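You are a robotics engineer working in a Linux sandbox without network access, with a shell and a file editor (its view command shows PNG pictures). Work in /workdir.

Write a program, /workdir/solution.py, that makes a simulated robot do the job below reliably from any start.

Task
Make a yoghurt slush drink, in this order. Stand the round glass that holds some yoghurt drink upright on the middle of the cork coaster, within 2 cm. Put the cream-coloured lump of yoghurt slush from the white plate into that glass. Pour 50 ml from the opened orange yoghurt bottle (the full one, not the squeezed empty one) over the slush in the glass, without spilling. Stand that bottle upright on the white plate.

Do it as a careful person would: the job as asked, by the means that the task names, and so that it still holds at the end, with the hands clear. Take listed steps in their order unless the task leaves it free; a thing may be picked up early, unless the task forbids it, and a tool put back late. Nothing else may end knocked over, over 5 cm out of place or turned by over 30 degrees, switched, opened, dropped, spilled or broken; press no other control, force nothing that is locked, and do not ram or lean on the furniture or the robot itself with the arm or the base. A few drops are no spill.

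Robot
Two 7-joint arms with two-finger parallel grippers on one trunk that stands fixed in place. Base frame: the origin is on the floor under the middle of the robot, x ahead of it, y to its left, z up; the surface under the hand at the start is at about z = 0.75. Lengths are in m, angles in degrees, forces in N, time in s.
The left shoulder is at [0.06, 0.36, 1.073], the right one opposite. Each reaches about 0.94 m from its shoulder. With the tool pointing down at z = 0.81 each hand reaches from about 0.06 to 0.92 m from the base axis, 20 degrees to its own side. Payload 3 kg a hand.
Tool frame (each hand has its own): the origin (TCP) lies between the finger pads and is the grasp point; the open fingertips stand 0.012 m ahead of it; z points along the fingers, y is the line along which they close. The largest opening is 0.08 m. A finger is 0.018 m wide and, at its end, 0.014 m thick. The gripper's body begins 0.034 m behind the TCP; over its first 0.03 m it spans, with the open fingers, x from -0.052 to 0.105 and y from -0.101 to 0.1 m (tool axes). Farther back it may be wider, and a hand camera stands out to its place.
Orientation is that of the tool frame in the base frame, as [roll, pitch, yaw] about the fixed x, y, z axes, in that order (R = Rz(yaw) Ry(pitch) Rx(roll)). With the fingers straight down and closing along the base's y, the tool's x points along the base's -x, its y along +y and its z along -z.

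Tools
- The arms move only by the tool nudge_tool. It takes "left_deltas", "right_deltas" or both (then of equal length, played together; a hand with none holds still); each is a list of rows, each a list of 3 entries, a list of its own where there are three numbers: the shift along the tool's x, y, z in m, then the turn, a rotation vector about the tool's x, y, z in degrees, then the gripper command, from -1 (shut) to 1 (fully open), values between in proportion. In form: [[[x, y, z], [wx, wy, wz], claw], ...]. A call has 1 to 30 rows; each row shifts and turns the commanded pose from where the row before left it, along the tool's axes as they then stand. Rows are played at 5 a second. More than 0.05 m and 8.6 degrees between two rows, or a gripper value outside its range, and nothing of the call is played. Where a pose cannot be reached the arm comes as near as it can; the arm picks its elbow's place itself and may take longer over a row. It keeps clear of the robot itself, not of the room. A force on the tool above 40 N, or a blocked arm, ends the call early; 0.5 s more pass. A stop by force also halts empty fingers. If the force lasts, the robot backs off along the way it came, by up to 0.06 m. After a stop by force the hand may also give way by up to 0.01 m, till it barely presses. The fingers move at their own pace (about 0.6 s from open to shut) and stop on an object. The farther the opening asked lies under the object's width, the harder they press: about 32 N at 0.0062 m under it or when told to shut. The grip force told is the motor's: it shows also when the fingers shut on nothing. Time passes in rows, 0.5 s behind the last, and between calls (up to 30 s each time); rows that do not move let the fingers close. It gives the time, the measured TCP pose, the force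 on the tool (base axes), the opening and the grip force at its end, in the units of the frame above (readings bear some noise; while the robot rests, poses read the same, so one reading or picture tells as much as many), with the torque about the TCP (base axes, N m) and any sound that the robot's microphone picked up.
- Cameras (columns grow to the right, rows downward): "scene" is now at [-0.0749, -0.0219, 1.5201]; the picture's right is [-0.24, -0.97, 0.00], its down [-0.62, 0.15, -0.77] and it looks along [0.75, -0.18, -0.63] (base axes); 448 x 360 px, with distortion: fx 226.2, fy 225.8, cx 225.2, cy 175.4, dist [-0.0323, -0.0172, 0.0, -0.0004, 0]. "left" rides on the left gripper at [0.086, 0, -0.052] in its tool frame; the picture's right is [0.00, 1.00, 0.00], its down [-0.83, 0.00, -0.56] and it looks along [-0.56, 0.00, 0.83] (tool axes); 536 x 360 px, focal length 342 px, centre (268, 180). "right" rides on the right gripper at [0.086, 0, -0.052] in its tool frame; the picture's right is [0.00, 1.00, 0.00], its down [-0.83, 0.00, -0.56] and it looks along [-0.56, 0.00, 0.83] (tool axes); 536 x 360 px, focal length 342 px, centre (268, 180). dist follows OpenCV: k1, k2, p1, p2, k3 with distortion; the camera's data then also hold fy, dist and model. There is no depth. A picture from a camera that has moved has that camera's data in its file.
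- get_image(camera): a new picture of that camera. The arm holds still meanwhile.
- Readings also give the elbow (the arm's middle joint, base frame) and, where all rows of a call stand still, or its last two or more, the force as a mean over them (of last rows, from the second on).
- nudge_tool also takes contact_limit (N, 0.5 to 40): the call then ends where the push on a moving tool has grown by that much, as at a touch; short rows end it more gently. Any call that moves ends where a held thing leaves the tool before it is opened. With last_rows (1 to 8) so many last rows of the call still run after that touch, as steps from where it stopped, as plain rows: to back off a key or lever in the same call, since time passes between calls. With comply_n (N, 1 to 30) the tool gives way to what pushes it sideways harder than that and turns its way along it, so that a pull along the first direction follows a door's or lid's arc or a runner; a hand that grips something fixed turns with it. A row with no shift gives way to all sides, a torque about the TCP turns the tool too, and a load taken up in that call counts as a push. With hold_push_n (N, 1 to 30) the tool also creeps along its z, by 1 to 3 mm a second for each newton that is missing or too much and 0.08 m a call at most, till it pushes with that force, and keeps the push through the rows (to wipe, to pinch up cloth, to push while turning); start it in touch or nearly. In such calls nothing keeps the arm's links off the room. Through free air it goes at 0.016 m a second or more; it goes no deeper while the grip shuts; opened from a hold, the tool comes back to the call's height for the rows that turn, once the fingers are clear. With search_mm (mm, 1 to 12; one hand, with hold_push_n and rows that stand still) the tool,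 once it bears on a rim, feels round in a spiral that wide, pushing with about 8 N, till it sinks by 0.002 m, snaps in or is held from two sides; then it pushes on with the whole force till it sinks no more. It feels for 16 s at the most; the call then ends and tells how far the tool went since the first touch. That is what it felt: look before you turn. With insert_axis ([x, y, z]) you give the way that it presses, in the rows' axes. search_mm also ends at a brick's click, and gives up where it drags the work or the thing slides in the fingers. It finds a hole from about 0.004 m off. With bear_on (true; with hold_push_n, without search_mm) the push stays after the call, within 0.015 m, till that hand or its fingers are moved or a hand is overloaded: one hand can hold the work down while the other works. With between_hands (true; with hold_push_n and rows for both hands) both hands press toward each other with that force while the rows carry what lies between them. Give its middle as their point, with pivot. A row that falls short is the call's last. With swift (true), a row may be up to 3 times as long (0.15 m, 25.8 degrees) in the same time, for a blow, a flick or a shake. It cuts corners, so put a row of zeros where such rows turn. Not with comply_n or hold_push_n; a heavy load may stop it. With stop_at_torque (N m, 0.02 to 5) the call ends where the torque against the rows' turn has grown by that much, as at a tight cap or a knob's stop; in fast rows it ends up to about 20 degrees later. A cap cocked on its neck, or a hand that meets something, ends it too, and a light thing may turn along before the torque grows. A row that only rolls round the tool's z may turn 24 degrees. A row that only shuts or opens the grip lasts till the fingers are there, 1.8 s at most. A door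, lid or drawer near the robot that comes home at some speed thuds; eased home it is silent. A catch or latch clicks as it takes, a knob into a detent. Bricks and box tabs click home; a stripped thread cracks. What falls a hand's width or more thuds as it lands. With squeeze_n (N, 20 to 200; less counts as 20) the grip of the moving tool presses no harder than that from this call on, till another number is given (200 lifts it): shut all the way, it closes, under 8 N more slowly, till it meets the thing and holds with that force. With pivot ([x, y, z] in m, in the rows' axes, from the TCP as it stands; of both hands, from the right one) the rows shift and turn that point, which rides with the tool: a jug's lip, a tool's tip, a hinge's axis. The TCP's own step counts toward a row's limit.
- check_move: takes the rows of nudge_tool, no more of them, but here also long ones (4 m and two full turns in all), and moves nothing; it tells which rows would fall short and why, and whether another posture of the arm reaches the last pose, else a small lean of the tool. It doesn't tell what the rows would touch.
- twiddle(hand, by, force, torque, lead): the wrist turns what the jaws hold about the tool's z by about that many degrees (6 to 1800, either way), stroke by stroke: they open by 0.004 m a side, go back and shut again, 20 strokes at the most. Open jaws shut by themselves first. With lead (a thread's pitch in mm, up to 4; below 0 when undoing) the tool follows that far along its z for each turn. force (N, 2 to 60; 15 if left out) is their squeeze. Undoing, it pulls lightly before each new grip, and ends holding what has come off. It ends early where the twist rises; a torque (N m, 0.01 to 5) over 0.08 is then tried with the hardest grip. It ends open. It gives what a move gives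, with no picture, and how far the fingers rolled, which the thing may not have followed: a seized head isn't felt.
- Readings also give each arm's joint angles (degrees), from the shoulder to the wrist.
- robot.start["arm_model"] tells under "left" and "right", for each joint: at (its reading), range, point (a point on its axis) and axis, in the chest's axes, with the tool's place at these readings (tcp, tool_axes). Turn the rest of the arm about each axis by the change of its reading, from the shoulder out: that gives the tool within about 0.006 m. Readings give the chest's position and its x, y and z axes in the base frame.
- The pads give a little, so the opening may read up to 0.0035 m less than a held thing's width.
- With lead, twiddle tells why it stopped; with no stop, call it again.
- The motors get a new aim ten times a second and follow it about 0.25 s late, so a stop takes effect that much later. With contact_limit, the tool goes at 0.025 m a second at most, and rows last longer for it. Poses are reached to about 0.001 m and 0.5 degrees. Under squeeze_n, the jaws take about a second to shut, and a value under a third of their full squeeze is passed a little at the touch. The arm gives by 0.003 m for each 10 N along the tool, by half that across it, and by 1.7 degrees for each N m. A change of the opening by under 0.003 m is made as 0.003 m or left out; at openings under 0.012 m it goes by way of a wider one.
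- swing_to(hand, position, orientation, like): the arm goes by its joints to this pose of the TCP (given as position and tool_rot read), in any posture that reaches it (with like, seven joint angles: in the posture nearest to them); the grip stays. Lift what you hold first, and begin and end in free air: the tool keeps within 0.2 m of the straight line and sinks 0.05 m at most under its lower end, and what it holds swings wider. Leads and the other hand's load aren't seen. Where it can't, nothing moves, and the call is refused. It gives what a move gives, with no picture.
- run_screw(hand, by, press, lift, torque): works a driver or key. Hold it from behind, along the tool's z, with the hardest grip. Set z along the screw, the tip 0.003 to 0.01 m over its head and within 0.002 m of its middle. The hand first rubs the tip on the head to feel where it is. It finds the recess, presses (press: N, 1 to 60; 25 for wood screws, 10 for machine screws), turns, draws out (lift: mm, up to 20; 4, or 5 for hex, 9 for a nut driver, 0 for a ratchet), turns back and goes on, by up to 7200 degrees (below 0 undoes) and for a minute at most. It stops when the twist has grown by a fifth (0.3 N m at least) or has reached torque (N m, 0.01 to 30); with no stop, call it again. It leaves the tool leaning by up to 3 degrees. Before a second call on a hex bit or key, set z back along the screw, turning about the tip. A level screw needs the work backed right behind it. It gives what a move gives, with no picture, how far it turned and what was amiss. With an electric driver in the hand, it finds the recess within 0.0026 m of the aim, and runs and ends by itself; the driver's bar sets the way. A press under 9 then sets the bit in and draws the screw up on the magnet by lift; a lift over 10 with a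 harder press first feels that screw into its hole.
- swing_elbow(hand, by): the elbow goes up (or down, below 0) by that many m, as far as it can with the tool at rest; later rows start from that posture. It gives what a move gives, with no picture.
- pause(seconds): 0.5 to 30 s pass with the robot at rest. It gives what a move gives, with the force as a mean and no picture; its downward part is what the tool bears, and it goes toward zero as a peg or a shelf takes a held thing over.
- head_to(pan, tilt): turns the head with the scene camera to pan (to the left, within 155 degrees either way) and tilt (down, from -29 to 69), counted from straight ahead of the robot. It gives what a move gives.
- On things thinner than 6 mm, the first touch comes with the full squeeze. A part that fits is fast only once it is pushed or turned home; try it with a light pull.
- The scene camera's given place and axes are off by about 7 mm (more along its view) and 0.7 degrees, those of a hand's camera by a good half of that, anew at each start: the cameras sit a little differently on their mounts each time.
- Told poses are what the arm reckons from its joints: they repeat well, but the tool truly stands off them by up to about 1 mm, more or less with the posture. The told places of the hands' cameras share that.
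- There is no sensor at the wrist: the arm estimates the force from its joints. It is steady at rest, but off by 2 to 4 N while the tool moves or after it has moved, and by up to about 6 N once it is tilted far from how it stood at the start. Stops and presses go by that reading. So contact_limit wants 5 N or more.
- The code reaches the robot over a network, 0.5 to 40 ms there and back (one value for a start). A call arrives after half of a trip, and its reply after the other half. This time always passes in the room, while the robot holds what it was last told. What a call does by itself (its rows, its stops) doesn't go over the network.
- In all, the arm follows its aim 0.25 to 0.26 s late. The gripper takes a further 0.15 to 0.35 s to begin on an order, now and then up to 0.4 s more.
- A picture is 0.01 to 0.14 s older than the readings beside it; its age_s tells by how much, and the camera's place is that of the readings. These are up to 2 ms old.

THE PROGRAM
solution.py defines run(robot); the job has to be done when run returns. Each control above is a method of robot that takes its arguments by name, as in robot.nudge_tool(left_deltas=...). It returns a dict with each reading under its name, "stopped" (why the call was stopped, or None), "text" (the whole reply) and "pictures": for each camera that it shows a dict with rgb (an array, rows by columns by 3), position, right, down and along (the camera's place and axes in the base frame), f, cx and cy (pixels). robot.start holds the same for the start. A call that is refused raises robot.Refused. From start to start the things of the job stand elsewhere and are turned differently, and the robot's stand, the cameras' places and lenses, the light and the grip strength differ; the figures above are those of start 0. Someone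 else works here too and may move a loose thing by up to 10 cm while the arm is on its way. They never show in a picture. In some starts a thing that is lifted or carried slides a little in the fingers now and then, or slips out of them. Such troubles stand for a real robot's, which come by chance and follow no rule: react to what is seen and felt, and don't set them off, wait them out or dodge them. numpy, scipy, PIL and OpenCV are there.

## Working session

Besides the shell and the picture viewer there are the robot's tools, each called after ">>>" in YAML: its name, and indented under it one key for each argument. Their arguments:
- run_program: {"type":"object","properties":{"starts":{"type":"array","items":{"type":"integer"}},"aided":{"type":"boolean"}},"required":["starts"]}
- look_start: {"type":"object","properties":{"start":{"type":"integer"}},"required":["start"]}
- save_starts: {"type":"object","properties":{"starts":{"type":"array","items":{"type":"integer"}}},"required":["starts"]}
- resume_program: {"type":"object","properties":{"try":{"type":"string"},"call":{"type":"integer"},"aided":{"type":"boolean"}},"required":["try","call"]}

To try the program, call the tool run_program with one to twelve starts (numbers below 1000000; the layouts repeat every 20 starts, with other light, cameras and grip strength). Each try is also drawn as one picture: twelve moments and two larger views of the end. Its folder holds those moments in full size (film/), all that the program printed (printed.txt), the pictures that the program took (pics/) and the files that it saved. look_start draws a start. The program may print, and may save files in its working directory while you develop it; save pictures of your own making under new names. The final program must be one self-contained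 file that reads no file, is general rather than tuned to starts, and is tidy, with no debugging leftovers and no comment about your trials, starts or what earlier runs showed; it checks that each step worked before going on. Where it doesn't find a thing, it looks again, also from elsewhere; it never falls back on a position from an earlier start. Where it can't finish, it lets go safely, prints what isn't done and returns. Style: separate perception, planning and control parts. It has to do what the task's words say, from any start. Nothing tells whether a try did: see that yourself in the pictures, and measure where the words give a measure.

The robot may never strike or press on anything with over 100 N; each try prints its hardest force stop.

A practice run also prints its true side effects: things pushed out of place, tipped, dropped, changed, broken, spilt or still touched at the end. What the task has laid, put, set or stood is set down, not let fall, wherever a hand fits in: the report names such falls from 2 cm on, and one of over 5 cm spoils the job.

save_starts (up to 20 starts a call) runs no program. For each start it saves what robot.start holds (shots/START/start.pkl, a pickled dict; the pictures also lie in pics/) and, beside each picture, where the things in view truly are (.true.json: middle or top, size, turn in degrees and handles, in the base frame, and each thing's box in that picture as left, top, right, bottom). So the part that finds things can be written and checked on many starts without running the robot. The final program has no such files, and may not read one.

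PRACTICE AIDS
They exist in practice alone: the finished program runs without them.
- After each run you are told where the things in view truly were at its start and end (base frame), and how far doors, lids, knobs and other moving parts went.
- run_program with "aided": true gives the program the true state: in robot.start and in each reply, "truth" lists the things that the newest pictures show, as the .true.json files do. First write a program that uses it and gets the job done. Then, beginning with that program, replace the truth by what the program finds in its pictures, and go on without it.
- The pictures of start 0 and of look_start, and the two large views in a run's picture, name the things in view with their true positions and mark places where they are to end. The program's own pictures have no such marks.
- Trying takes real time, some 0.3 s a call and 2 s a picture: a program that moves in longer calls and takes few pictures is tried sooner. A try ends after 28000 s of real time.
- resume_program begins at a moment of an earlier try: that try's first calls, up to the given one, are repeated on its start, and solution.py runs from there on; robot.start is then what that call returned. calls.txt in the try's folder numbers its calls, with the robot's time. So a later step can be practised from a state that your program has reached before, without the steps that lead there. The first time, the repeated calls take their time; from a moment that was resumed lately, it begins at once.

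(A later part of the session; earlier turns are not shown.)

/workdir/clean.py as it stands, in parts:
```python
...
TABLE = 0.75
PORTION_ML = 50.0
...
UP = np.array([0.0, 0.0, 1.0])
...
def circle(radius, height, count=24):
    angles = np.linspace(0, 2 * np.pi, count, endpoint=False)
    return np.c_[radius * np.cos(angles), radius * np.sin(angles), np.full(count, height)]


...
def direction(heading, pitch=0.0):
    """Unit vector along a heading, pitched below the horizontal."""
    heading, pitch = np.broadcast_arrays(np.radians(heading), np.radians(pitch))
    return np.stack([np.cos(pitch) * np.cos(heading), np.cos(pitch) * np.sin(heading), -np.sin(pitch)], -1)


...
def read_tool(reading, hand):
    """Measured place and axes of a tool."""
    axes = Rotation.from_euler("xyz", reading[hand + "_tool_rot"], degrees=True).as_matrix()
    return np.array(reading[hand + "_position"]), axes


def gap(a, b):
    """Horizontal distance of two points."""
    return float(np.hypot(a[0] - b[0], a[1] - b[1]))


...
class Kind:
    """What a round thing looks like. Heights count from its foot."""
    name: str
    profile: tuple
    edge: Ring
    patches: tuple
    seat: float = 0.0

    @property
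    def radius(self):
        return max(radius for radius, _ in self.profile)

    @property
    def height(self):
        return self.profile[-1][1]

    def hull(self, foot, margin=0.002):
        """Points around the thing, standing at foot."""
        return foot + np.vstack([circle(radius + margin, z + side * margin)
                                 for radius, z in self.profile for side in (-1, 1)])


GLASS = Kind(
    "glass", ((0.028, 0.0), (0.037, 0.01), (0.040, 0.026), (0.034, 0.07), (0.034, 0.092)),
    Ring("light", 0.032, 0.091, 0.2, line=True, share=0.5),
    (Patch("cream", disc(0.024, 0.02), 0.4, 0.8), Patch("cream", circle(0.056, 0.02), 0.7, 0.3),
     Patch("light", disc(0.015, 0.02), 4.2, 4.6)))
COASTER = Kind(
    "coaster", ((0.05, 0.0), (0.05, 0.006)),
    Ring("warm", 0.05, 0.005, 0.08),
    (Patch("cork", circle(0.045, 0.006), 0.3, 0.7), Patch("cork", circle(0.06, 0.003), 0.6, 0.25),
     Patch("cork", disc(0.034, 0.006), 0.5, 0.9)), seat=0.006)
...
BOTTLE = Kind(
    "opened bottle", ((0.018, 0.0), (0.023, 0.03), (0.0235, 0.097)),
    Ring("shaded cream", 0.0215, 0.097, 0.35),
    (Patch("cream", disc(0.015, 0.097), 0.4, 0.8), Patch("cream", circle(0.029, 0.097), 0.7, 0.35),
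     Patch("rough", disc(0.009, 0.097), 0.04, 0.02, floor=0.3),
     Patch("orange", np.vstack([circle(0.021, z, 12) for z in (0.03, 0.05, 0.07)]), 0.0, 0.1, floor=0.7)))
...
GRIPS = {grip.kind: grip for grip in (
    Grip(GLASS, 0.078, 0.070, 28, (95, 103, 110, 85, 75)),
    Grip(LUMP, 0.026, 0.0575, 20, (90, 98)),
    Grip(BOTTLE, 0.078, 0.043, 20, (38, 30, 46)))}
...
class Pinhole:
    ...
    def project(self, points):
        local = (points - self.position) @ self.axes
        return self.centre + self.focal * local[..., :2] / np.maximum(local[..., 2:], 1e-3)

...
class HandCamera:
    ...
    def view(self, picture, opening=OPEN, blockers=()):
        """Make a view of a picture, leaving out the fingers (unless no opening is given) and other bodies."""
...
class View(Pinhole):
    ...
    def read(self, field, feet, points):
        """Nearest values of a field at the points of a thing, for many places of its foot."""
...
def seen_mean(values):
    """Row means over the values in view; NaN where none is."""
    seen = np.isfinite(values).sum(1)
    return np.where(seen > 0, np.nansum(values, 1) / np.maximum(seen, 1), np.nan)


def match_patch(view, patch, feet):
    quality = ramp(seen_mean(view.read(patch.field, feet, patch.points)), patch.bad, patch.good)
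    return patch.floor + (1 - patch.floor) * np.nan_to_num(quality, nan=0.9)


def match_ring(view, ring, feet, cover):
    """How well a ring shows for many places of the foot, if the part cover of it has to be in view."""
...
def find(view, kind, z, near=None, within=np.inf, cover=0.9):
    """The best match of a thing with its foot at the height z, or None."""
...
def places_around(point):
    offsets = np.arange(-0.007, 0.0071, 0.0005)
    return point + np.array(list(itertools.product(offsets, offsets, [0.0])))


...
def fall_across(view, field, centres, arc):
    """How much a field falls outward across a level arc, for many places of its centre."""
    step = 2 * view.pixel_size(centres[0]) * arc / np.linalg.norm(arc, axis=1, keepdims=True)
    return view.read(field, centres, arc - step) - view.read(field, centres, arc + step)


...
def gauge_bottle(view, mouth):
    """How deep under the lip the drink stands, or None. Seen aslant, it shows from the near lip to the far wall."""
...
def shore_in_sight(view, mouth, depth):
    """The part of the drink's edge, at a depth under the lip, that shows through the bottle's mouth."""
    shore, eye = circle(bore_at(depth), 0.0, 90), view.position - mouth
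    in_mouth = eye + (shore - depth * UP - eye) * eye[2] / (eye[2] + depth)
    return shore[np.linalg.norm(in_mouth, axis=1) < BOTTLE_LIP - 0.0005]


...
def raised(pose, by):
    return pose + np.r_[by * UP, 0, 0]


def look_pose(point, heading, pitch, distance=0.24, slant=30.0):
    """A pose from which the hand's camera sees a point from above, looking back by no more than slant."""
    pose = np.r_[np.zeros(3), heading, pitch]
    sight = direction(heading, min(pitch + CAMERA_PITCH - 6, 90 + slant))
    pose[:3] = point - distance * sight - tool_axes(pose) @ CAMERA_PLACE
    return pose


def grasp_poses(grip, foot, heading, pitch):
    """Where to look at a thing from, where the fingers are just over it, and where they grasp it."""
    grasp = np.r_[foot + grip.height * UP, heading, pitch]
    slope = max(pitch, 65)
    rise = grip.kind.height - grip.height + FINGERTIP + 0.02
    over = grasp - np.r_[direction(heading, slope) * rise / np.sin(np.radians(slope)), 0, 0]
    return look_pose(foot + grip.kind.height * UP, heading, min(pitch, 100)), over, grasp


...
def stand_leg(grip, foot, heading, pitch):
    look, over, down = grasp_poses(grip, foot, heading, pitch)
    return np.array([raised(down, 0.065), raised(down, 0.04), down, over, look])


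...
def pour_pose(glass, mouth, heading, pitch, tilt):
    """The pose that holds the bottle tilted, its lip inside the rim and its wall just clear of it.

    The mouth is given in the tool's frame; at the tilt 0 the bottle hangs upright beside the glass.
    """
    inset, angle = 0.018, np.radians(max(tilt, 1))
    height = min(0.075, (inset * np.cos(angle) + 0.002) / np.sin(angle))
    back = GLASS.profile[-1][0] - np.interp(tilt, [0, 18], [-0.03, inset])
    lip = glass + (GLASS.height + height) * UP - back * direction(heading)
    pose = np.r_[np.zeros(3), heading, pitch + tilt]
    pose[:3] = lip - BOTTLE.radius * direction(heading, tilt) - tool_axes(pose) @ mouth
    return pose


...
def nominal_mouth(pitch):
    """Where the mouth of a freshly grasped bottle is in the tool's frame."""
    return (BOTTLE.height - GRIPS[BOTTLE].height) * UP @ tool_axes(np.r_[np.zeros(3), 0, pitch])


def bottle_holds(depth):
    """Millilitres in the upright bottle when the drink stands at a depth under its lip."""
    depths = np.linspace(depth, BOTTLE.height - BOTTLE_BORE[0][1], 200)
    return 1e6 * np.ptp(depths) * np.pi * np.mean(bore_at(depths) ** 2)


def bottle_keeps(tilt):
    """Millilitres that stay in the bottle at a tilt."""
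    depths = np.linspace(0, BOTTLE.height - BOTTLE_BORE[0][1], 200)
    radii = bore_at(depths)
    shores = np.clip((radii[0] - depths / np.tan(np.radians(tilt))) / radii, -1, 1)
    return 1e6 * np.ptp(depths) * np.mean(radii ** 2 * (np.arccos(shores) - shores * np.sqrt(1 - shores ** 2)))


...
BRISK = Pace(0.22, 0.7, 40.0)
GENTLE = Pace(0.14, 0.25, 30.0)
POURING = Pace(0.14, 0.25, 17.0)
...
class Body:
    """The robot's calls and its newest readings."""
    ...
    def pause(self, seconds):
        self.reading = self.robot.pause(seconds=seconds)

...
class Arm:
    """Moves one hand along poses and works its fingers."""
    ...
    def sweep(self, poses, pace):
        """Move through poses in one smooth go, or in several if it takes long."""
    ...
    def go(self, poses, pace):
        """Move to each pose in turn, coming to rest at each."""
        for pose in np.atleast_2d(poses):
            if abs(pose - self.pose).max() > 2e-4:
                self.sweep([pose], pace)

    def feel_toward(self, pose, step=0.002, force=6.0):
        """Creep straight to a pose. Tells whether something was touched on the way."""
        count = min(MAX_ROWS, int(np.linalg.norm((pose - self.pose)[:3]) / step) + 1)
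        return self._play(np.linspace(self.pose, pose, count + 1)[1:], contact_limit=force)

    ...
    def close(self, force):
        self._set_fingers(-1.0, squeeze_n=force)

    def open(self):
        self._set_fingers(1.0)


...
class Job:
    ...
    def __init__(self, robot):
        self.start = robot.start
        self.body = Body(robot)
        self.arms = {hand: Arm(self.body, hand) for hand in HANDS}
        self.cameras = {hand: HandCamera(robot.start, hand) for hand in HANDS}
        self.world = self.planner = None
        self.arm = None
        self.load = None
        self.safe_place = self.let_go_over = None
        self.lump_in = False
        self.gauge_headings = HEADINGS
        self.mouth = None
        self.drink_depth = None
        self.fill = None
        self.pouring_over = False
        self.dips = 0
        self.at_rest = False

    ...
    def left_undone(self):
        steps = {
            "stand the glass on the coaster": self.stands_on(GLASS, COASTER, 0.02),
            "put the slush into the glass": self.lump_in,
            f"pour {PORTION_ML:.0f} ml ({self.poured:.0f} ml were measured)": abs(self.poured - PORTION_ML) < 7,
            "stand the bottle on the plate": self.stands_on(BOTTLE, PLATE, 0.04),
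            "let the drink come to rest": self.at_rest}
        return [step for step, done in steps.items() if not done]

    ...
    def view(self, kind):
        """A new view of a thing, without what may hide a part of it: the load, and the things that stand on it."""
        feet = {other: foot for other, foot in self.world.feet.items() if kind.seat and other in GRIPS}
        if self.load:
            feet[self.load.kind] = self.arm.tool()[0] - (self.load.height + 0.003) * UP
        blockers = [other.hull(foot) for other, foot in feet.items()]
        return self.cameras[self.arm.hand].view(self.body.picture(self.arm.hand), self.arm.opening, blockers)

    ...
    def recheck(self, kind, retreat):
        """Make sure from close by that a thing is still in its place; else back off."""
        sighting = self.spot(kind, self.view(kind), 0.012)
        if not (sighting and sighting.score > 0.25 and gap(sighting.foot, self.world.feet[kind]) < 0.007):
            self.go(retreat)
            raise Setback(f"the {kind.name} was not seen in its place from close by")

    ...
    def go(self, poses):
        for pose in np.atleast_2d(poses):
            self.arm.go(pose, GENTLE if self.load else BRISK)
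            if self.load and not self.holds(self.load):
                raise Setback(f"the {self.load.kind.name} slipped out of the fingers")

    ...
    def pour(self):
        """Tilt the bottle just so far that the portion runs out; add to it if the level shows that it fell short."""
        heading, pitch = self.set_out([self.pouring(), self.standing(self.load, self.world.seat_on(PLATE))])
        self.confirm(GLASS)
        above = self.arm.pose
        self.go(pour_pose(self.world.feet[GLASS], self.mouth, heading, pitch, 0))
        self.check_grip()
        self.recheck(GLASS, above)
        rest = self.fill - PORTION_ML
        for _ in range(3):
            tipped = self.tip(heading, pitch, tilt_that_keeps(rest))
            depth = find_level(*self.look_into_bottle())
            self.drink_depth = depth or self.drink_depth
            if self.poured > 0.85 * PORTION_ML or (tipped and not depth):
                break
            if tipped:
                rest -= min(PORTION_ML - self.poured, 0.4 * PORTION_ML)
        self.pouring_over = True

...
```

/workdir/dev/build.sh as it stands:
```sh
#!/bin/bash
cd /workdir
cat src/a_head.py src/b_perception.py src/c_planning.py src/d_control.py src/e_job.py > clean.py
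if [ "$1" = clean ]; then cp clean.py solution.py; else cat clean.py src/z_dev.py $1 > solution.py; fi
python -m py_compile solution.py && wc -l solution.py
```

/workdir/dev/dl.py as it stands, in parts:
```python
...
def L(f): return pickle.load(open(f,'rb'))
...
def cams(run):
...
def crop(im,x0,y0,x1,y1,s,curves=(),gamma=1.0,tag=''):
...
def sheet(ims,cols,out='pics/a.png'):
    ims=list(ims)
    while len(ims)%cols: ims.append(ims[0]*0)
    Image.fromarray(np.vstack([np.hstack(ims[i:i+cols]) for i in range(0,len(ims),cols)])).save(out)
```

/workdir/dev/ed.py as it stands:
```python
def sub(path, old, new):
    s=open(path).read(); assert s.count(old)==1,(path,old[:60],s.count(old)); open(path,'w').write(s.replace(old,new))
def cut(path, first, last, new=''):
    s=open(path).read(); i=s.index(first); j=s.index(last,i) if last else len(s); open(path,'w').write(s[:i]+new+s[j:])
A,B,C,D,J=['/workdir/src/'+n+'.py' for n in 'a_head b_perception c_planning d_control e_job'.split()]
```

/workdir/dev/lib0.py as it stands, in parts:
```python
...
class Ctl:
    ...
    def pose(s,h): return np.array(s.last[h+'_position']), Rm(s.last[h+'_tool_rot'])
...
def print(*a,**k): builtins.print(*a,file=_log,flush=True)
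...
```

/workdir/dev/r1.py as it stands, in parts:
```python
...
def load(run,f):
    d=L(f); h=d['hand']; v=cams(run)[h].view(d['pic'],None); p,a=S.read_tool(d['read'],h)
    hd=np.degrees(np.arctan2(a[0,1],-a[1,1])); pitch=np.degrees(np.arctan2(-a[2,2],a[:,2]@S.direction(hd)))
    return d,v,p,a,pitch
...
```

View /workdir/pics/a.png

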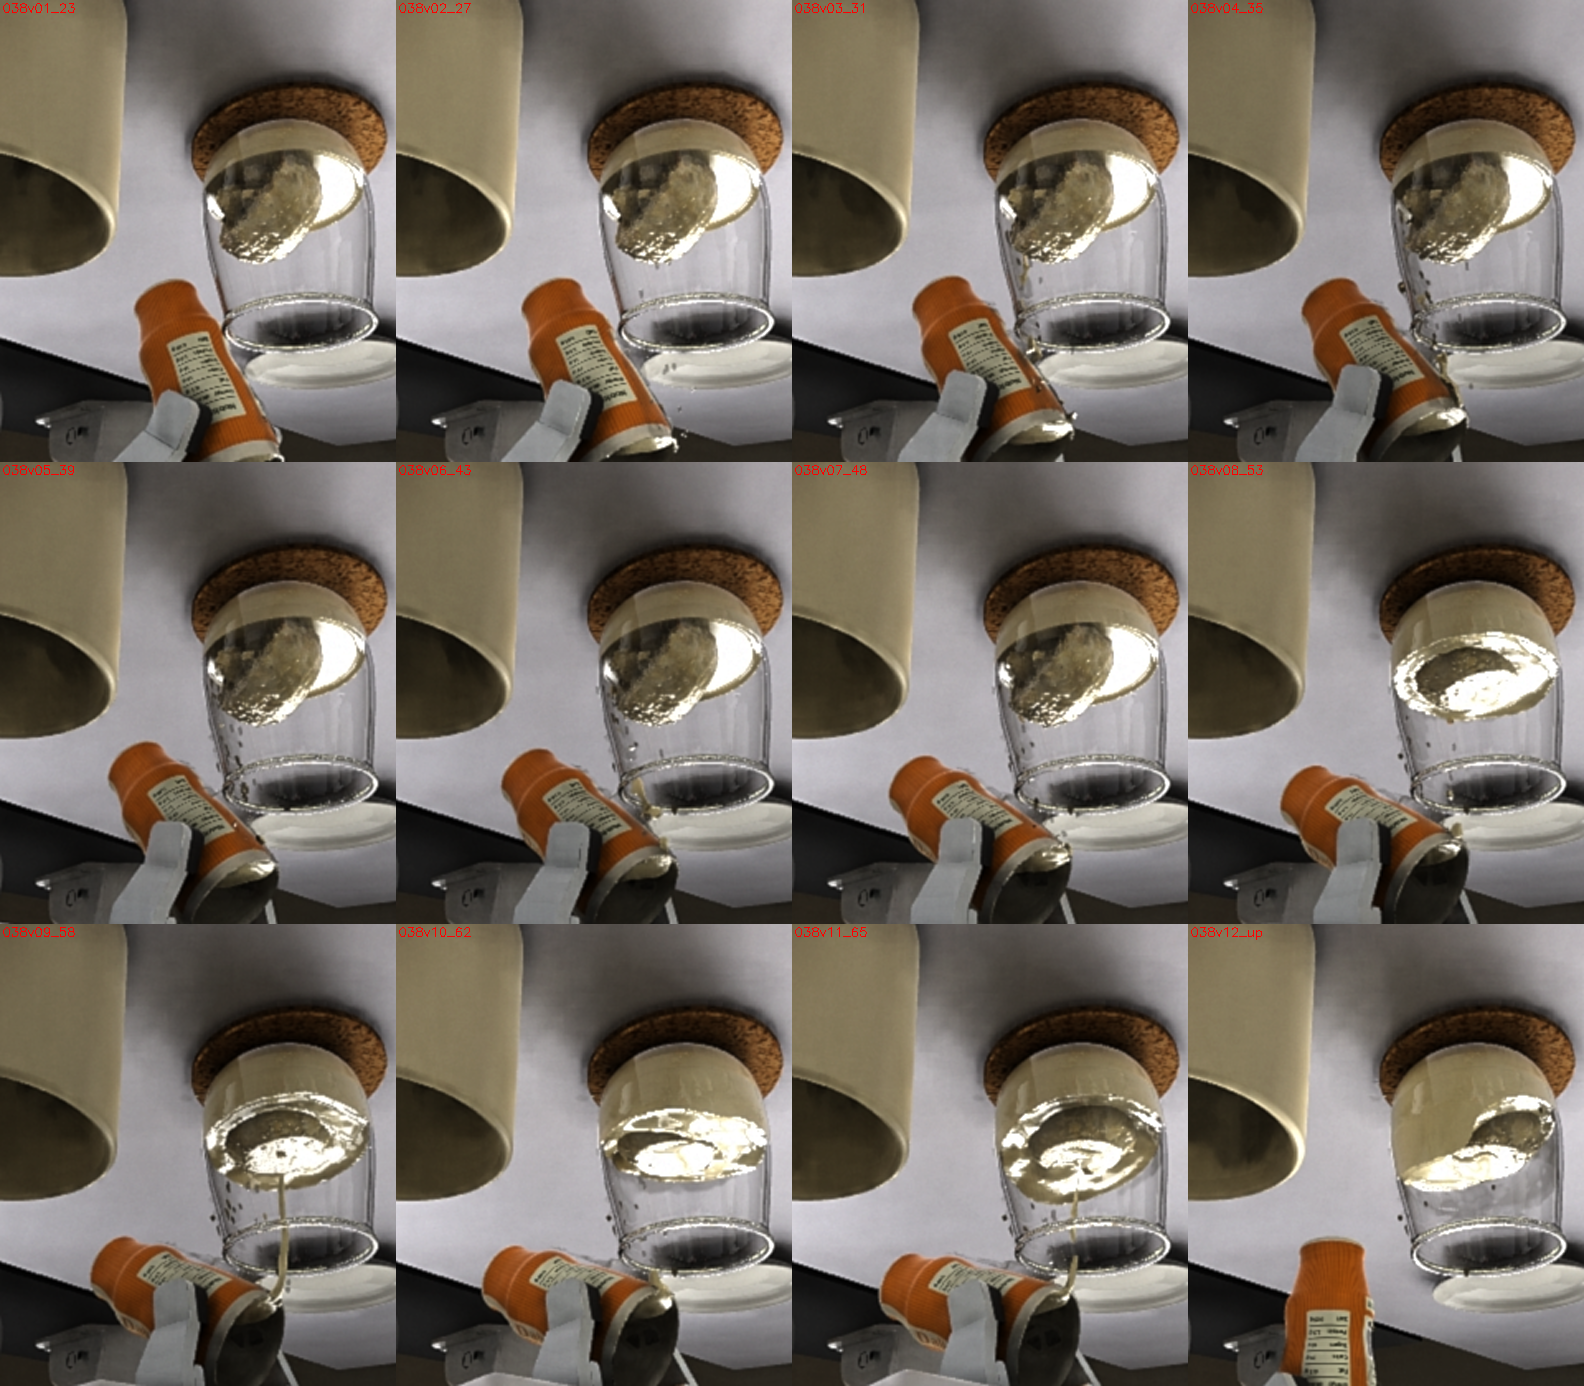

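```bash
cd /workdir; cat > dev/r10.py <<'E'
from dl import *
import re
from clean import *
def prof(view,mouth):
    depths, out = np.arange(0.003, 0.085, 0.001), []
    for depth in depths:
        centres, shore = places_around(mouth - depth * UP), shore_in_sight(view, mouth, depth)
        edge = fall_across(view, "warm", centres, shore) / 0.03 - fall_across(view, "light", centres, shore) / 0.2
        e = seen_mean(np.tanh(edge)); us=[]
        for field, contrast in (("warm", 0.05), ("light", 0.4)):
            us.append(seen_mean(np.tanh(abs(view.read(field, centres, 0.88 * shore) - view.read(field, centres, 0.6 * shore)) / contrast)))
        sc=np.nan_to_num(e-us[0]-us[1]); i=sc.argmax(); out.append((sc[i],e[i],us[0][i],us[1][i]))
    return depths,np.array(out)
def cases():
  for run in sorted(glob.glob('runs/0[3-9][0-9]_start*')):
    if not os.path.exists(run+'/log.txt') or not os.path.exists(run+'/start.pkl'): continue
    log=open(run+'/log.txt').read()
    ms=re.findall(r'MEASURE p(\d+) find_level (\S+)',log)
    if not ms: continue
    n=int(ms[0][0])
    mo=np.array(re.findall(r'MEASURE p\d+ mouth \[([^\]]*)\]',log)[-1].split(),float)/1e3
    d=L(f'{run}/p{n:02d}.pkl'); h=d['hand']; v=cams(run)[h].view(d['pic'],None)
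    p,a=S.read_tool(d['read'],h); hd=np.degrees(np.arctan2(a[0,1],-a[1,1])); pt=np.degrees(np.arctan2(-a[2,2],a[:,2]@S.direction(hd)))
    yield run,v,p+a@(S.nominal_mouth(round(pt))+mo),pt
if __name__=='__main__':
  for run,v,mouth,pt in cases():
    ds,o=prof(v,mouth); i=o[:,0].argmax(); far=abs(ds-ds[i])>0.008; j=np.where(far,o[:,0],-9).argmax()
    print(run[-3:],round(pt),'best',round(ds[i]*1e3),o[i].round(2),'second',round(ds[j]*1e3),o[j,0].round(2), 'near',o[i-3:i+4,0].round(2))
E
python dev/r10.py
```

```text
200 46 best 44 [0.28 0.76 0.22 0.26] second 55 0.23 near [0.1  0.17 0.25 0.28 0.25 0.25 0.16]
202 38 best 49 [0.52 0.99 0.11 0.36] second 58 0.07 near [0.42 0.47 0.5  0.52 0.46 0.29 0.22]
203 38 best 47 [0.54 1.   0.16 0.3 ] second 55 0.08 near [0.37 0.5  0.52 0.54 0.52 0.47 0.32]
204 38 best 49 [0.57 0.99 0.09 0.34] second 58 0.22 near [0.16 0.43 0.55 0.57 0.56 0.52 0.4 ]
205 38 best 51 [0.6  1.   0.08 0.32] second 60 0.38 near [0.56 0.57 0.58 0.6  0.56 0.52 0.51]
206 46 best 47 [0.45 0.99 0.2  0.34] second 74 0.05 near [0.14 0.42 0.44 0.45 0.43 0.37 0.3 ]
207 46 best 48 [0.6  0.99 0.1  0.29] second 80 0.19 near [0.38 0.51 0.57 0.6  0.59 0.52 0.38]
209 46 best 46 [0.54 0.99 0.11 0.35] second 74 0.02 near [0.4  0.51 0.53 0.54 0.51 0.36 0.14]
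```

```bash
cd /workdir; grep -H "gauge" runs/*/log.txt | sed 's/runs.//; s/.log.txt:MEASURE//' | cut -c1-70 | awk '{printf "%s | ", $0} END {print ""}'; python - <<'E'
import sys; sys.path.insert(0,'dev')
from ed import *
sub(C,'''    inset, angle = 0.018, np.radians(max(tilt, 1))
    height = min(0.075, (inset * np.cos(angle) + 0.002) / np.sin(angle))
    back = GLASS.profile[-1][0] - np.interp(tilt, [0, 18], [-0.03, inset])
''','''    inset, angle = np.interp(tilt, [18, 27, 45, 60], [0.018, 0.025, 0.025, 0.019]), np.radians(max(tilt, 1))
    height = min(0.075, (inset * np.cos(angle) + 0.002) / np.sin(angle))
    back = GLASS.profile[-1][0] - np.interp(tilt, [0, 18], [-0.03, inset])
''')
sub(C,'''    The mouth is given in the tool's frame; at the tilt 0 the bottle hangs upright beside the glass.
''','''    The mouth is given in the tool's frame; at the tilt 0 the bottle hangs upright beside the glass.
    The lip goes farthest in at the tilts where a thin stream clings to the wall.
''')
sub(J,'''        self.fill = None
        self.pouring_over''','''        self.fill = None
        self.poured = 0.0
        self.pouring_over''')
sub(J,'''    @property
    def poured(self):
        return self.fill - bottle_holds(self.drink_depth) if self.fill else 0.0

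''','')
sub(J,'''            self.drink_depth = depth or self.drink_depth
            if self.poured > 0.85 * PORTION_ML or (tipped and not depth):
                break
''','''            if depth:
                self.drink_depth, self.poured = depth, self.fill - bottle_holds(depth)
            elif tipped:
                print("The level in the bottle did not show; the amount is reckoned from the tilt.")
                self.poured = PORTION_ML
            if self.poured > 0.85 * PORTION_ML:
                break
''')
sub(J,'''f"pour {PORTION_ML:.0f} ml ({self.poured:.0f} ml were measured)": abs(self.poured - PORTION_ML) < 7,''','''f"pour {PORTION_ML:.0f} ml ({self.poured:.0f} ml were poured)": abs(self.poured - PORTION_ML) < 7.5,''')
E
cat > dev/x_w4.py <<'E'

def run(robot):
    body = Body(robot); R = Arm(body, 'right'); R.claw = -1.0
    m = nominal_mouth(38) + np.array([0.139, -0.994, 1.801]) / 1e3
    g = np.array([0.52, -0.06, 0.70])
    R.pose[3] = 0
    def poses(a, b): return [pour_pose(g, m, 0, 38, t) for t in np.linspace(a, b, 30)]
    R.go(poses(0, 1)[0], GENTLE); body.pause(2)
    R.sweep(poses(0, 18), GENTLE); R.sweep(poses(18, 66.5), POURING); body.pause(2.5); R.sweep(poses(66.5, 0), GENTLE)
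E
dev/build.sh dev/x_w4.py
```

```text
017_start1/log.txt:gauge 17 [[-210.  117.]] | 017_start1/log.txt:gauge 18 [[-135.  107.]] | 017_start1/log.txt:gauge 19 [[-285.  107.]] | 017_start1/log.txt:gauge 20 [[-285.   95.]] | 017_start12/log.txt:gauge 17 [[165. 117.]] | 017_start12/log.txt:gauge 18 [[240. 107.]] | 017_start12/log.txt:gauge 19 [[ 90. 107.]] | 017_start12/log.txt:gauge 20 [[75. 95.]] | 017_start16/log.txt:gauge 17 [[195. 117.]] | 017_start16/log.txt:gauge 18 [[285. 107.]] | 017_start16/log.txt:gauge 19 [[135.  95.]] | 017_start18/log.txt:gauge 17 [[240. 117.]] | 017_start18/log.txt:gauge 18 [[330. 107.]] | 017_start18/log.txt:gauge 19 [[180. 107.]] | 017_start18/log.txt:gauge 20 [[165.  95.]] | 017_start27/log.txt:gauge 17 [[150. 117.]] | 017_start27/log.txt:gauge 18 [[225. 107.]] | 017_start27/log.txt:gauge 19 [[ 75. 107.]] | 017_start27/log.txt:gauge 20 [[60. 95.]] | 017_start4/log.txt:gauge 17 [[-210.  117.]] | 017_start4/log.txt:gauge 18 [[-135.  107.]] | 017_start4/log.txt:gauge 19 [[-285.  107.]] | 017_start4/log.txt:gauge 20 [[-300.   95.]] | 017_start6/log.txt:gauge 17 [[180. 117.]] | 017_start6/log.txt:gauge 18 [[255. 107.]] | 017_start6/log.txt:gauge 19 [[ 90. 107.]] | 017_start6/log.txt:gauge 20 [[105.  95.]] | 017_start9/log.txt:gauge 17 [[-180.  117.]] | 017_start9/log.txt:gauge 18 [[-105.  107.]] | 017_start9/log.txt:gauge 19 [[-255.  107.]] | 017_start9/log.txt:gauge 20 [[-270.   95.]] | 018_start16 p16 gauge 7.1 fill 103.2 tilt 66.4 | 018_start33 p16 gauge 7.7 fill 102.4 tilt 66.7 | 018_start45 p16 gauge 7.1 fill 103.2 tilt 66.4 | 018_start58 p16 gauge 7.7 fill 102.4 tilt 66.7 | 018_start62 p16 gauge 7.3 fill 102.9 tilt 66.5 | 018_start71 p16 gauge 7.1 fill 103.2 tilt 66.4 | 019_start16 p16 gauge 6.9 fill 103.4 tilt 66.3 | 019_start45 p16 gauge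 7.1 fill 103.2 tilt 66.4 | 020_start26 p27 gauge 6.7 fill 104.2 tilt 66.4 | 020_start29 p29 gauge 6.5 fill 104.5 tilt 66.3 | 020_start33 p27 gauge 7.7 fill 102.9 tilt 66.9 | 020_start36 p27 gauge 7.1 fill 103.7 tilt 66.6 | 031_start101 p22 gauge 8.1 fill 102.4 tilt 67.1 | 031_start106 p22 gauge 7.3 fill 103.4 tilt 66.7 | 031_start109 p22 gauge 7.1 fill 103.7 tilt 66.6 | 031_start113 p22 gauge 7.3 fill 103.4 tilt 66.7 | 031_start116 p22 gauge 6.9 fill 104.0 tilt 66.5 | 031_start118 p22 gauge 6.9 fill 104.0 tilt 66.5 | 032_start200 p22 gauge 7.3 fill 103.4 tilt 66.7 | 032_start202 p22 gauge 6.9 fill 104.0 tilt 66.5 | 032_start203 p22 gauge 6.9 fill 104.0 tilt 66.5 | 032_start204 p22 gauge 7.7 fill 102.9 tilt 66.9 | 032_start205 p22 gauge 6.9 fill 104.0 tilt 66.5 | 032_start206 p22 gauge 6.7 fill 104.2 tilt 66.4 | 032_start207 p22 gauge 7.5 fill 103.2 tilt 66.8 | 032_start209 p22 gauge 7.5 fill 103.2 tilt 66.8 | 
1523 solution.py
```

>>> resume_program:
  try: "runs/032_start202"
  call: 102

```text
start 202: the program ran to its end; ended at 179 s after 6 calls; force stops 0; side effects: spilled 50 ml or g; yoghurt open is still touched; something was spilt; picture: runs/039_start202/film.png
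truly, at the start (base frame, m): round glass middle [0.802, -0.159, 0.796], turned -90.0 degrees; coaster middle [0.565, 0.09, 0.753], turned -61.0 degrees; lump of yoghurt slush middle [0.44, -0.23, 0.777], turned -90.0 degrees; opened yoghurt bottle middle [0.706, -0.084, 0.799], turned 86.0 degrees; side plate middle [0.44, -0.23, 0.76], turned -90.0 degrees; lid middle [0.685, 0.45, 0.981], turned -78.0 degrees; syrup pump middle [0.868, 0.195, 0.959], slid to -0.0 (shut 0.0, open 0.013); mug middle [0.52, 0.245, 0.797], turned 110.0 degrees; tall glass middle [0.54, 0.35, 0.825], turned -90.0 degrees; paper straw middle [0.522, 0.431, 0.858], turned -84.0 degrees; paper straw middle [0.535, 0.435, 0.858], turned -50.0 degrees; paper straw middle [0.547, 0.449, 0.858], turned -26.0 degrees; green ice cream ball middle [0.581, -0.388, 0.779], turned -50.0 degrees; paper straw middle [0.55, 0.457, 0.858], turned -14.0 degrees; blue ice cream ball middle [0.563, -0.42, 0.779], turned -10.0 degrees; green ice cream ball middle [0.618, -0.388, 0.779], turned -90.0 degrees
truly, at the end (base frame, m): round glass middle [0.562, 0.093, 0.802], turned -61.0 degrees; coaster middle [0.565, 0.09, 0.753], turned -61.0 degrees; opened yoghurt bottle middle [0.43, -0.061, 0.819], turned 101.0 degrees; side plate middle [0.44, -0.23, 0.76], turned -90.0 degrees; mug middle [0.52, 0.245, 0.797], turned 110.0 degrees; paper straw middle [0.495, 0.48, 0.858], turned 145.0 degrees; paper straw middle [0.502, 0.486, 0.858], turned 134.0 degrees; paper straw middle [0.542, 0.482, 0.858], turned 48.0 degrees; white yoghurt bottle middle [0.826, -0.041, 0.799], turned 110.0 degrees; foil lid of the white yoghurt bottle middle [0.829, -0.04, 0.846]; paper straw middle [0.548, 0.471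, 0.858], turned 15.0 degrees; paper straw middle [0.522, 0.431, 0.858], turned -84.0 degrees; paper straw middle [0.535, 0.435, 0.858], turned -50.0 degrees; paper straw middle [0.55, 0.457, 0.858], turned -14.0 degrees; small bowl middle [0.6, -0.42, 0.773], turned -90.0 degrees; paper straw middle [0.547, 0.449, 0.858], turned -26.0 degrees
truly, parts that move: syrup pump slides from 0 (shut) to 13 (open) mm: -0 at the start, -0 to -0 on the way, -0 at the end
```

```bash
cd /workdir; cat > dev/x_w5.py <<'E'

def run(robot):
    body = Body(robot); R = Arm(body, 'right'); R.claw = -1.0
    m = nominal_mouth(38) + np.array([0.139, -0.994, 1.801]) / 1e3
    g = np.array([0.563, 0.094, 0.756]); R.pose[3] = 0
    st = _pk.load(open('/workdir/runs/032_start202/start.pkl', 'rb')) if False else None
    def poses(a, b): return [pour_pose(g, m, 0, 38, t) for t in np.linspace(a, b, 30)]
    foot = np.array([0.54, -0.07, TABLE]); grip = GRIPS[BOTTLE]; n = 0
    for top in (38, 50, 58):
        R.go(poses(0, 1)[0], GENTLE)
        R.sweep(poses(0, 18), GENTLE); R.sweep(poses(18, top), POURING); body.pause(2.5); R.sweep(poses(top, 0), GENTLE)
        high, near, down, over, look = stand_leg(grip, foot, 0, 38)
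        R.go([high, near], GENTLE); R.feel_toward(raised(down, -0.003)); R.open(); R.go([over, raised(over, 0.08)], BRISK)
        for hd in (0, -60):
            R.go(look_pose(foot + BOTTLE.height * UP, hd, 107, 0.17, 45), BRISK); n += 1
            _pk.dump(dict(pic=robot.get_image(camera='right')['pictures']['right'], keeps=bottle_keeps(top), foot=foot), open(f'g{n}.pkl', 'wb'))
        if top < 58:
            R.go([raised(over, 0.08), over], BRISK); R.feel_toward(down, 0.004, 8); R.close(20); R.go(high, GENTLE); m = nominal_mouth(38)
E
dev/build.sh dev/x_w5.py
```

```text
1532 solution.py
```

>>> resume_program:
  try: "runs/032_start202"
  call: 102

```text
start 202: the program ran to its end; ended at 290 s after 60 calls; force stops 0; side effects: none; picture: runs/040_start202/film.png
truly, at the start (base frame, m): round glass middle [0.802, -0.159, 0.796], turned -90.0 degrees; coaster middle [0.565, 0.09, 0.753], turned -61.0 degrees; lump of yoghurt slush middle [0.44, -0.23, 0.777], turned -90.0 degrees; opened yoghurt bottle middle [0.706, -0.084, 0.799], turned 86.0 degrees; side plate middle [0.44, -0.23, 0.76], turned -90.0 degrees; lid middle [0.685, 0.45, 0.981], turned -78.0 degrees; syrup pump middle [0.868, 0.195, 0.959], slid to -0.0 (shut 0.0, open 0.013); mug middle [0.52, 0.245, 0.797], turned 110.0 degrees; tall glass middle [0.54, 0.35, 0.825], turned -90.0 degrees; paper straw middle [0.522, 0.431, 0.858], turned -84.0 degrees; paper straw middle [0.535, 0.435, 0.858], turned -50.0 degrees; paper straw middle [0.547, 0.449, 0.858], turned -26.0 degrees; green ice cream ball middle [0.581, -0.388, 0.779], turned -50.0 degrees; paper straw middle [0.55, 0.457, 0.858], turned -14.0 degrees; blue ice cream ball middle [0.563, -0.42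, 0.779], turned -10.0 degrees; green ice cream ball middle [0.618, -0.388, 0.779], turned -90.0 degrees
truly, at the end (base frame, m): round glass middle [0.562, 0.093, 0.802], turned -61.0 degrees; coaster middle [0.565, 0.09, 0.753], turned -61.0 degrees; opened yoghurt bottle middle [0.541, -0.069, 0.799], turned 101.0 degrees; side plate middle [0.44, -0.23, 0.76], turned -90.0 degrees; foil lid of the white yoghurt bottle middle [0.829, -0.04, 0.846]; white yoghurt bottle middle [0.826, -0.041, 0.799], turned 110.0 degrees; green ice cream ball middle [0.618, -0.388, 0.779], turned -90.0 degrees; foil lid of the frosted yoghurt bottle middle [0.889, -0.051, 0.846]; mug middle [0.52, 0.245, 0.797], turned 110.0 degrees; frosted yoghurt bottle middle [0.886, -0.051, 0.799], turned 100.0 degrees; small bowl middle [0.6, -0.42, 0.773], turned -90.0 degrees; paper straw middle [0.495, 0.48, 0.858], turned 145.0 degrees; paper straw middle [0.502, 0.486, 0.858], turned 134.0 degrees; blue ice cream ball middle [0.637, -0.421, 0.779], turned -130.0 degrees; paper straw middle [0.542, 0.482, 0.858], turned 48.0 degrees; green ice cream ball middle [0.599, -0.445, 0.767], turned -50.0 degrees
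truly, parts that move: syrup pump slides from 0 (shut) to 13 (open) mm: -0 at the start, -0 to -0 on the way, -0 at the end; cold key of the frother slides from 0 (shut) to 2 (open) mm: -0 at the start, -0 to -0 on the way, -0 at the end
```

```bash
cd /workdir; cat > dev/r11.py <<'E'
from dl import *
ims=[]
for f in sorted(glob.glob('runs/040_start202/g?.pkl')):
    d=L(f); v=cams('runs/032_start202')['right'].view(d['pic']); mouth=d['foot']+S.BOTTLE.height*S.UP
    dep=S.gauge_bottle(v,mouth); s=S.find(v,S.BOTTLE,0.75,d['foot'],0.015,0.65); print(f[-6:],round(d['keeps'],1),dep,dep and round(S.bottle_holds(dep),1), s and round(s.score,2))
    c=v.project(mouth).astype(int); ims.append(crop(d['pic']['rgb'],c[0]-80,c[1]-80,c[0]+80,c[1]+80,1.6))
sheet(ims,6)
E
python dev/r11.py
```

```text
g1.pkl 91.9 None None 1.0
g2.pkl 91.9 0.013300000000000005 95.6 1.0
g3.pkl 81.2 0.018900000000000007 88.3 0.97
g4.pkl 81.2 0.019900000000000008 87.0 1.0
g5.pkl 71.0 0.02850000000000001 75.7 1.0
g6.pkl 71.0 0.02870000000000001 75.5 0.81
```

View /workdir/pics/a.png

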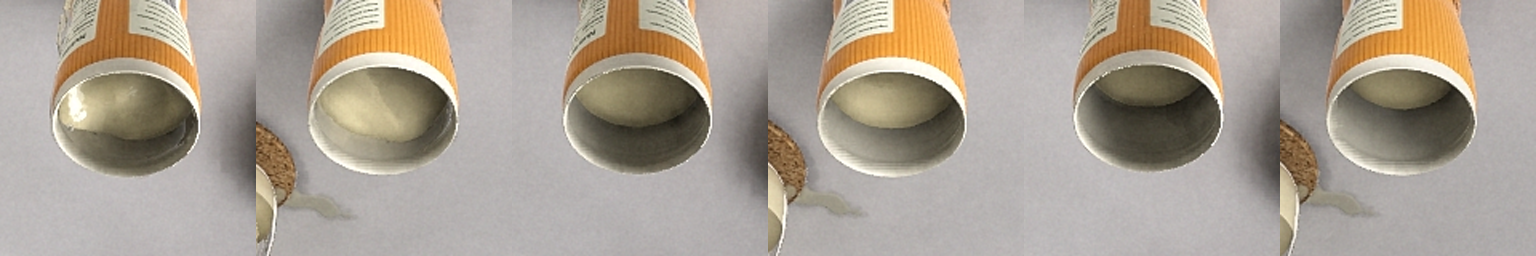

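```bash
cd /workdir; sed -i 's/66\.5/50/g' dev/x_w4.py; dev/build.sh dev/x_w4.py
```

```text
1523 solution.py
```

>>> resume_program:
  try: "runs/032_start202"
  call: 102

```text
start 202: the program ran to its end; ended at 177 s after 6 calls; force stops 0; side effects: spilled 20 ml or g; yoghurt open is still touched; something was spilt; picture: runs/041_start202/film.png
truly, at the start (base frame, m): round glass middle [0.802, -0.159, 0.796], turned -90.0 degrees; coaster middle [0.565, 0.09, 0.753], turned -61.0 degrees; lump of yoghurt slush middle [0.44, -0.23, 0.777], turned -90.0 degrees; opened yoghurt bottle middle [0.706, -0.084, 0.799], turned 86.0 degrees; side plate middle [0.44, -0.23, 0.76], turned -90.0 degrees; lid middle [0.685, 0.45, 0.981], turned -78.0 degrees; syrup pump middle [0.868, 0.195, 0.959], slid to -0.0 (shut 0.0, open 0.013); mug middle [0.52, 0.245, 0.797], turned 110.0 degrees; tall glass middle [0.54, 0.35, 0.825], turned -90.0 degrees; paper straw middle [0.522, 0.431, 0.858], turned -84.0 degrees; paper straw middle [0.535, 0.435, 0.858], turned -50.0 degrees; paper straw middle [0.547, 0.449, 0.858], turned -26.0 degrees; green ice cream ball middle [0.581, -0.388, 0.779], turned -50.0 degrees; paper straw middle [0.55, 0.457, 0.858], turned -14.0 degrees; blue ice cream ball middle [0.563, -0.42, 0.779], turned -10.0 degrees; green ice cream ball middle [0.618, -0.388, 0.779], turned -90.0 degrees
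truly, at the end (base frame, m): round glass middle [0.562, 0.093, 0.802], turned -61.0 degrees; coaster middle [0.565, 0.09, 0.753], turned -61.0 degrees; opened yoghurt bottle middle [0.429, -0.061, 0.819], turned 101.0 degrees; side plate middle [0.44, -0.23, 0.76], turned -90.0 degrees; mug middle [0.52, 0.245, 0.797], turned 110.0 degrees; paper straw middle [0.495, 0.48, 0.858], turned 145.0 degrees; paper straw middle [0.502, 0.486, 0.858], turned 134.0 degrees; paper straw middle [0.542, 0.482, 0.858], turned 48.0 degrees; white yoghurt bottle middle [0.826, -0.041, 0.799], turned 110.0 degrees; foil lid of the white yoghurt bottle middle [0.829, -0.04, 0.846]; paper straw middle [0.548, 0.471, 0.858], turned 15.0 degrees; paper straw middle [0.522, 0.431, 0.858], turned -84.0 degrees; paper straw middle [0.535, 0.435, 0.858], turned -50.0 degrees; paper straw middle [0.55, 0.457, 0.858], turned -14.0 degrees; paper straw middle [0.547, 0.449, 0.858], turned -26.0 degrees; lid middle [0.685, 0.45, 0.981], turned -78.0 degrees
truly, parts that move: syrup pump slides from 0 (shut) to 13 (open) mm: -0 at the start, -0 to -0 on the way, -0 at the end
```

```bash
cd /workdir; grep -H "Trying\|Taking\|Stopped" runs/*/printed.txt | sed 's/runs.//; s/.printed.txt//' | cut -c1-170; cat > dev/r12.py <<'E'
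from dl import *
import re
from clean import *
ims=[]
for run in sorted(glob.glob('runs/0[3-9][0-9]_start*')):
    if not os.path.exists(run+'/start.pkl'): continue
    for n,sc in re.findall(r'p(\d+) spot coaster 0.015 \(([\d.]+)',open(run+'/log.txt').read()):
        if float(sc)<0.9:
            d=L(f'{run}/p{n}.pkl'); h=d['hand']; f=d['feet']['coaster']
            v=cams(run)[h].view(d['pic'],d['read'][h+'_grip_width'],[GLASS.hull(d['feet']['glass'])])
            print(run,n,sc,[round(float(match_patch(v,p,f[None])[0]),2) for p in COASTER.patches],match_ring(v,COASTER.edge,f[None],0.4),np.isfinite(v.read('warm',f[None],circle(0.053,0.005,40))-v.read('warm',f[None],circle(0.047,0.005,40))).mean(), [np.isfinite(v.read('warm',f[None],p.points)).sum() for p in COASTER.patches])
            c=v.project(f).astype(int); x0,y0=max(c[0]-110,0),max(c[1]-100,0)
            ims+=[crop(d['pic']['rgb'],x0,y0,x0+220,y0+220,1.2),crop(np.nan_to_num(v.fields['cork'],nan=0.5)*255,x0,y0,x0+220,y0+220,1.2,[(v.project(f+p.points),(255,0,0)) for p in COASTER.patches])]
sheet(ims,6)
E
python dev/r12.py
```

```text
008_start0:Stopped: no clear way was found to work with the opened bottle.
008_start13:Stopped: no clear way was found to work with the opened bottle.
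010_start13:Trying again: the right arm did not get through a move (stopped in row 9 (right hand): the held thing left the tool; the commanded pose is now the measured on
010_start13:Trying again: the left arm did not get through a move (stopped in row 5 (left hand): the held thing left the tool; the commanded pose is now the measured one)
010_start13:Trying again: the drink in the glass could not be seen.
010_start13:Trying again: the opened bottle was not seen where it was expected.
020_start29:Trying again: the lump of slush was not seen in its place from close by.
020_start36:Stopped: no clear way was found to work with the opened bottle.
031_start101:Trying again: the lump of slush was not seen in its place from close by.
031_start106:Stopped: no clear way was found to work with the opened bottle.
031_start109:Trying again: the opened bottle was not seen where it was expected.
031_start116:Trying again: the left arm did not get through a move (stopped in row 5 (left hand): the held thing left the tool; the commanded pose is now the measured one
032_start206:Taking another grip: no clear way was found to work with the opened bottle.
runs/031_start101 21 0.62 [1.0, 1.0, 0.9] [0.5556] 0.3 [np.int64(7), np.int64(10), np.int64(0)]
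runs/031_start118 21 0.44 [1.0, 1.0, 0.9] [0.4167] 0.275 [np.int64(7), np.int64(10), np.int64(0)]
runs/032_start203 21 0.52 [1.0, 1.0, 0.9] [0.2778] 0.25 [np.int64(8), np.int64(10), np.int64(0)]
```

View /workdir/pics/a.png

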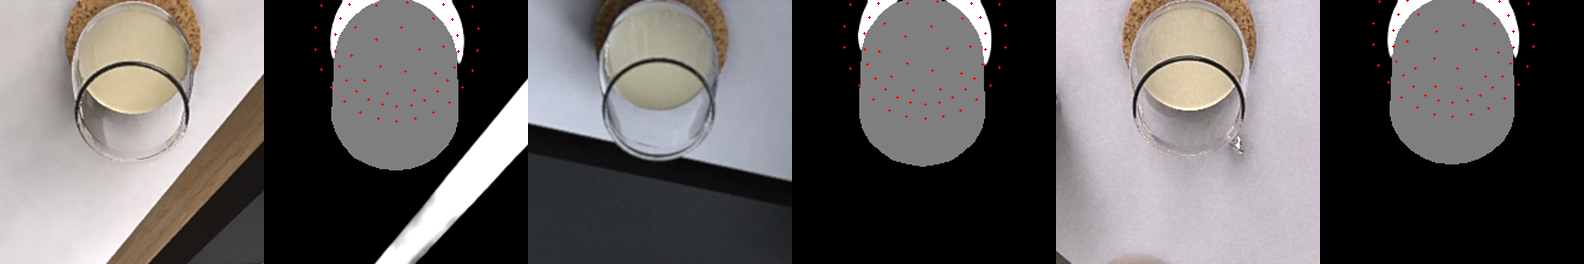

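```bash
cd /workdir; python - <<'E'
import sys; sys.path.insert(0,'dev')
from ed import *
sub(C,'heading, min(pitch, 100)), over, grasp','heading, min(pitch, 92)), over, grasp')
sub(J,'gap(sighting.foot, self.world.feet[kind]) < 0.007):','gap(sighting.foot, self.world.feet[kind]) < 0.01):')
E
grep "spot opened" runs/031_start109/log.txt; echo; python - <<'E'
import re,glob,collections
d=collections.defaultdict(list)
for f in sorted(glob.glob('runs/03[12]*/log.txt')):
    for k,w,s in re.findall(r'spot (\D+) ([\d.]+) \(?([\d.]+|None)',open(f).read()): d[k,w].append(s)
for k,v in d.items(): print(k,' '.join(sorted(x for x in v if x!='1.0')),'n',len(v))
E
```

```text
  p28 spot opened bottle 0.015 (0.99, array([0.661, 0.357, 0.75 ]), '')
  p29 spot opened bottle 0.012 (0.78, array([0.662, 0.357, 0.75 ]), '')
  p37 spot opened bottle 0.015 (0.4, array([ 0.439, -0.132,  0.756]), '')
  p38 spot opened bottle 0.3 (0.18, array([0.467, 0.051, 0.756]), '')
  p39 spot opened bottle 0.3 (1.0, array([ 0.439, -0.133,  0.756]), '')
  p40 spot opened bottle 0.3 (0.43, array([ 0.449, -0.135,  0.756]), '')

('glass', '0.015') 0.51 0.75 0.79 0.87 0.9 0.92 0.92 0.93 0.94 0.95 0.96 0.96 0.97 0.98 0.98 0.98 0.98 0.98 0.98 0.98 0.99 0.99 0.99 0.99 0.99 n 89
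('glass', '0.012') 0.63 0.68 0.68 0.77 0.78 0.78 0.82 0.85 0.89 0.95 0.96 0.98 0.98 n 42
('coaster', '0.015') 0.44 0.52 0.62 0.97 0.97 n 28
('coaster', '0.012')  n 14
('lump of slush', '0.015')  n 16
('lump of slush', '0.012') 0.85 0.92 0.93 0.93 0.93 0.94 0.94 0.94 0.94 0.95 0.95 0.95 0.96 0.97 n 16
('opened bottle', '0.015') 0.4 0.76 0.76 0.78 0.79 0.79 0.81 0.83 0.85 0.87 0.88 0.93 0.94 0.94 0.96 0.96 0.96 0.99 n 28
('opened bottle', '0.012') 0.77 0.78 0.78 0.78 0.78 0.78 0.78 0.78 0.78 0.78 0.78 0.78 0.78 0.78 0.78 n 15
('plate', '0.015') 0.97 0.97 n 25
('plate', '0.012')  n 13
('opened bottle', '0.3') 0.18 0.43 n 3
('lump of slush', '0.3') 0.91 n 2
```

```bash
cd /workdir; dev/build.sh
```

```text
1514 solution.py
```

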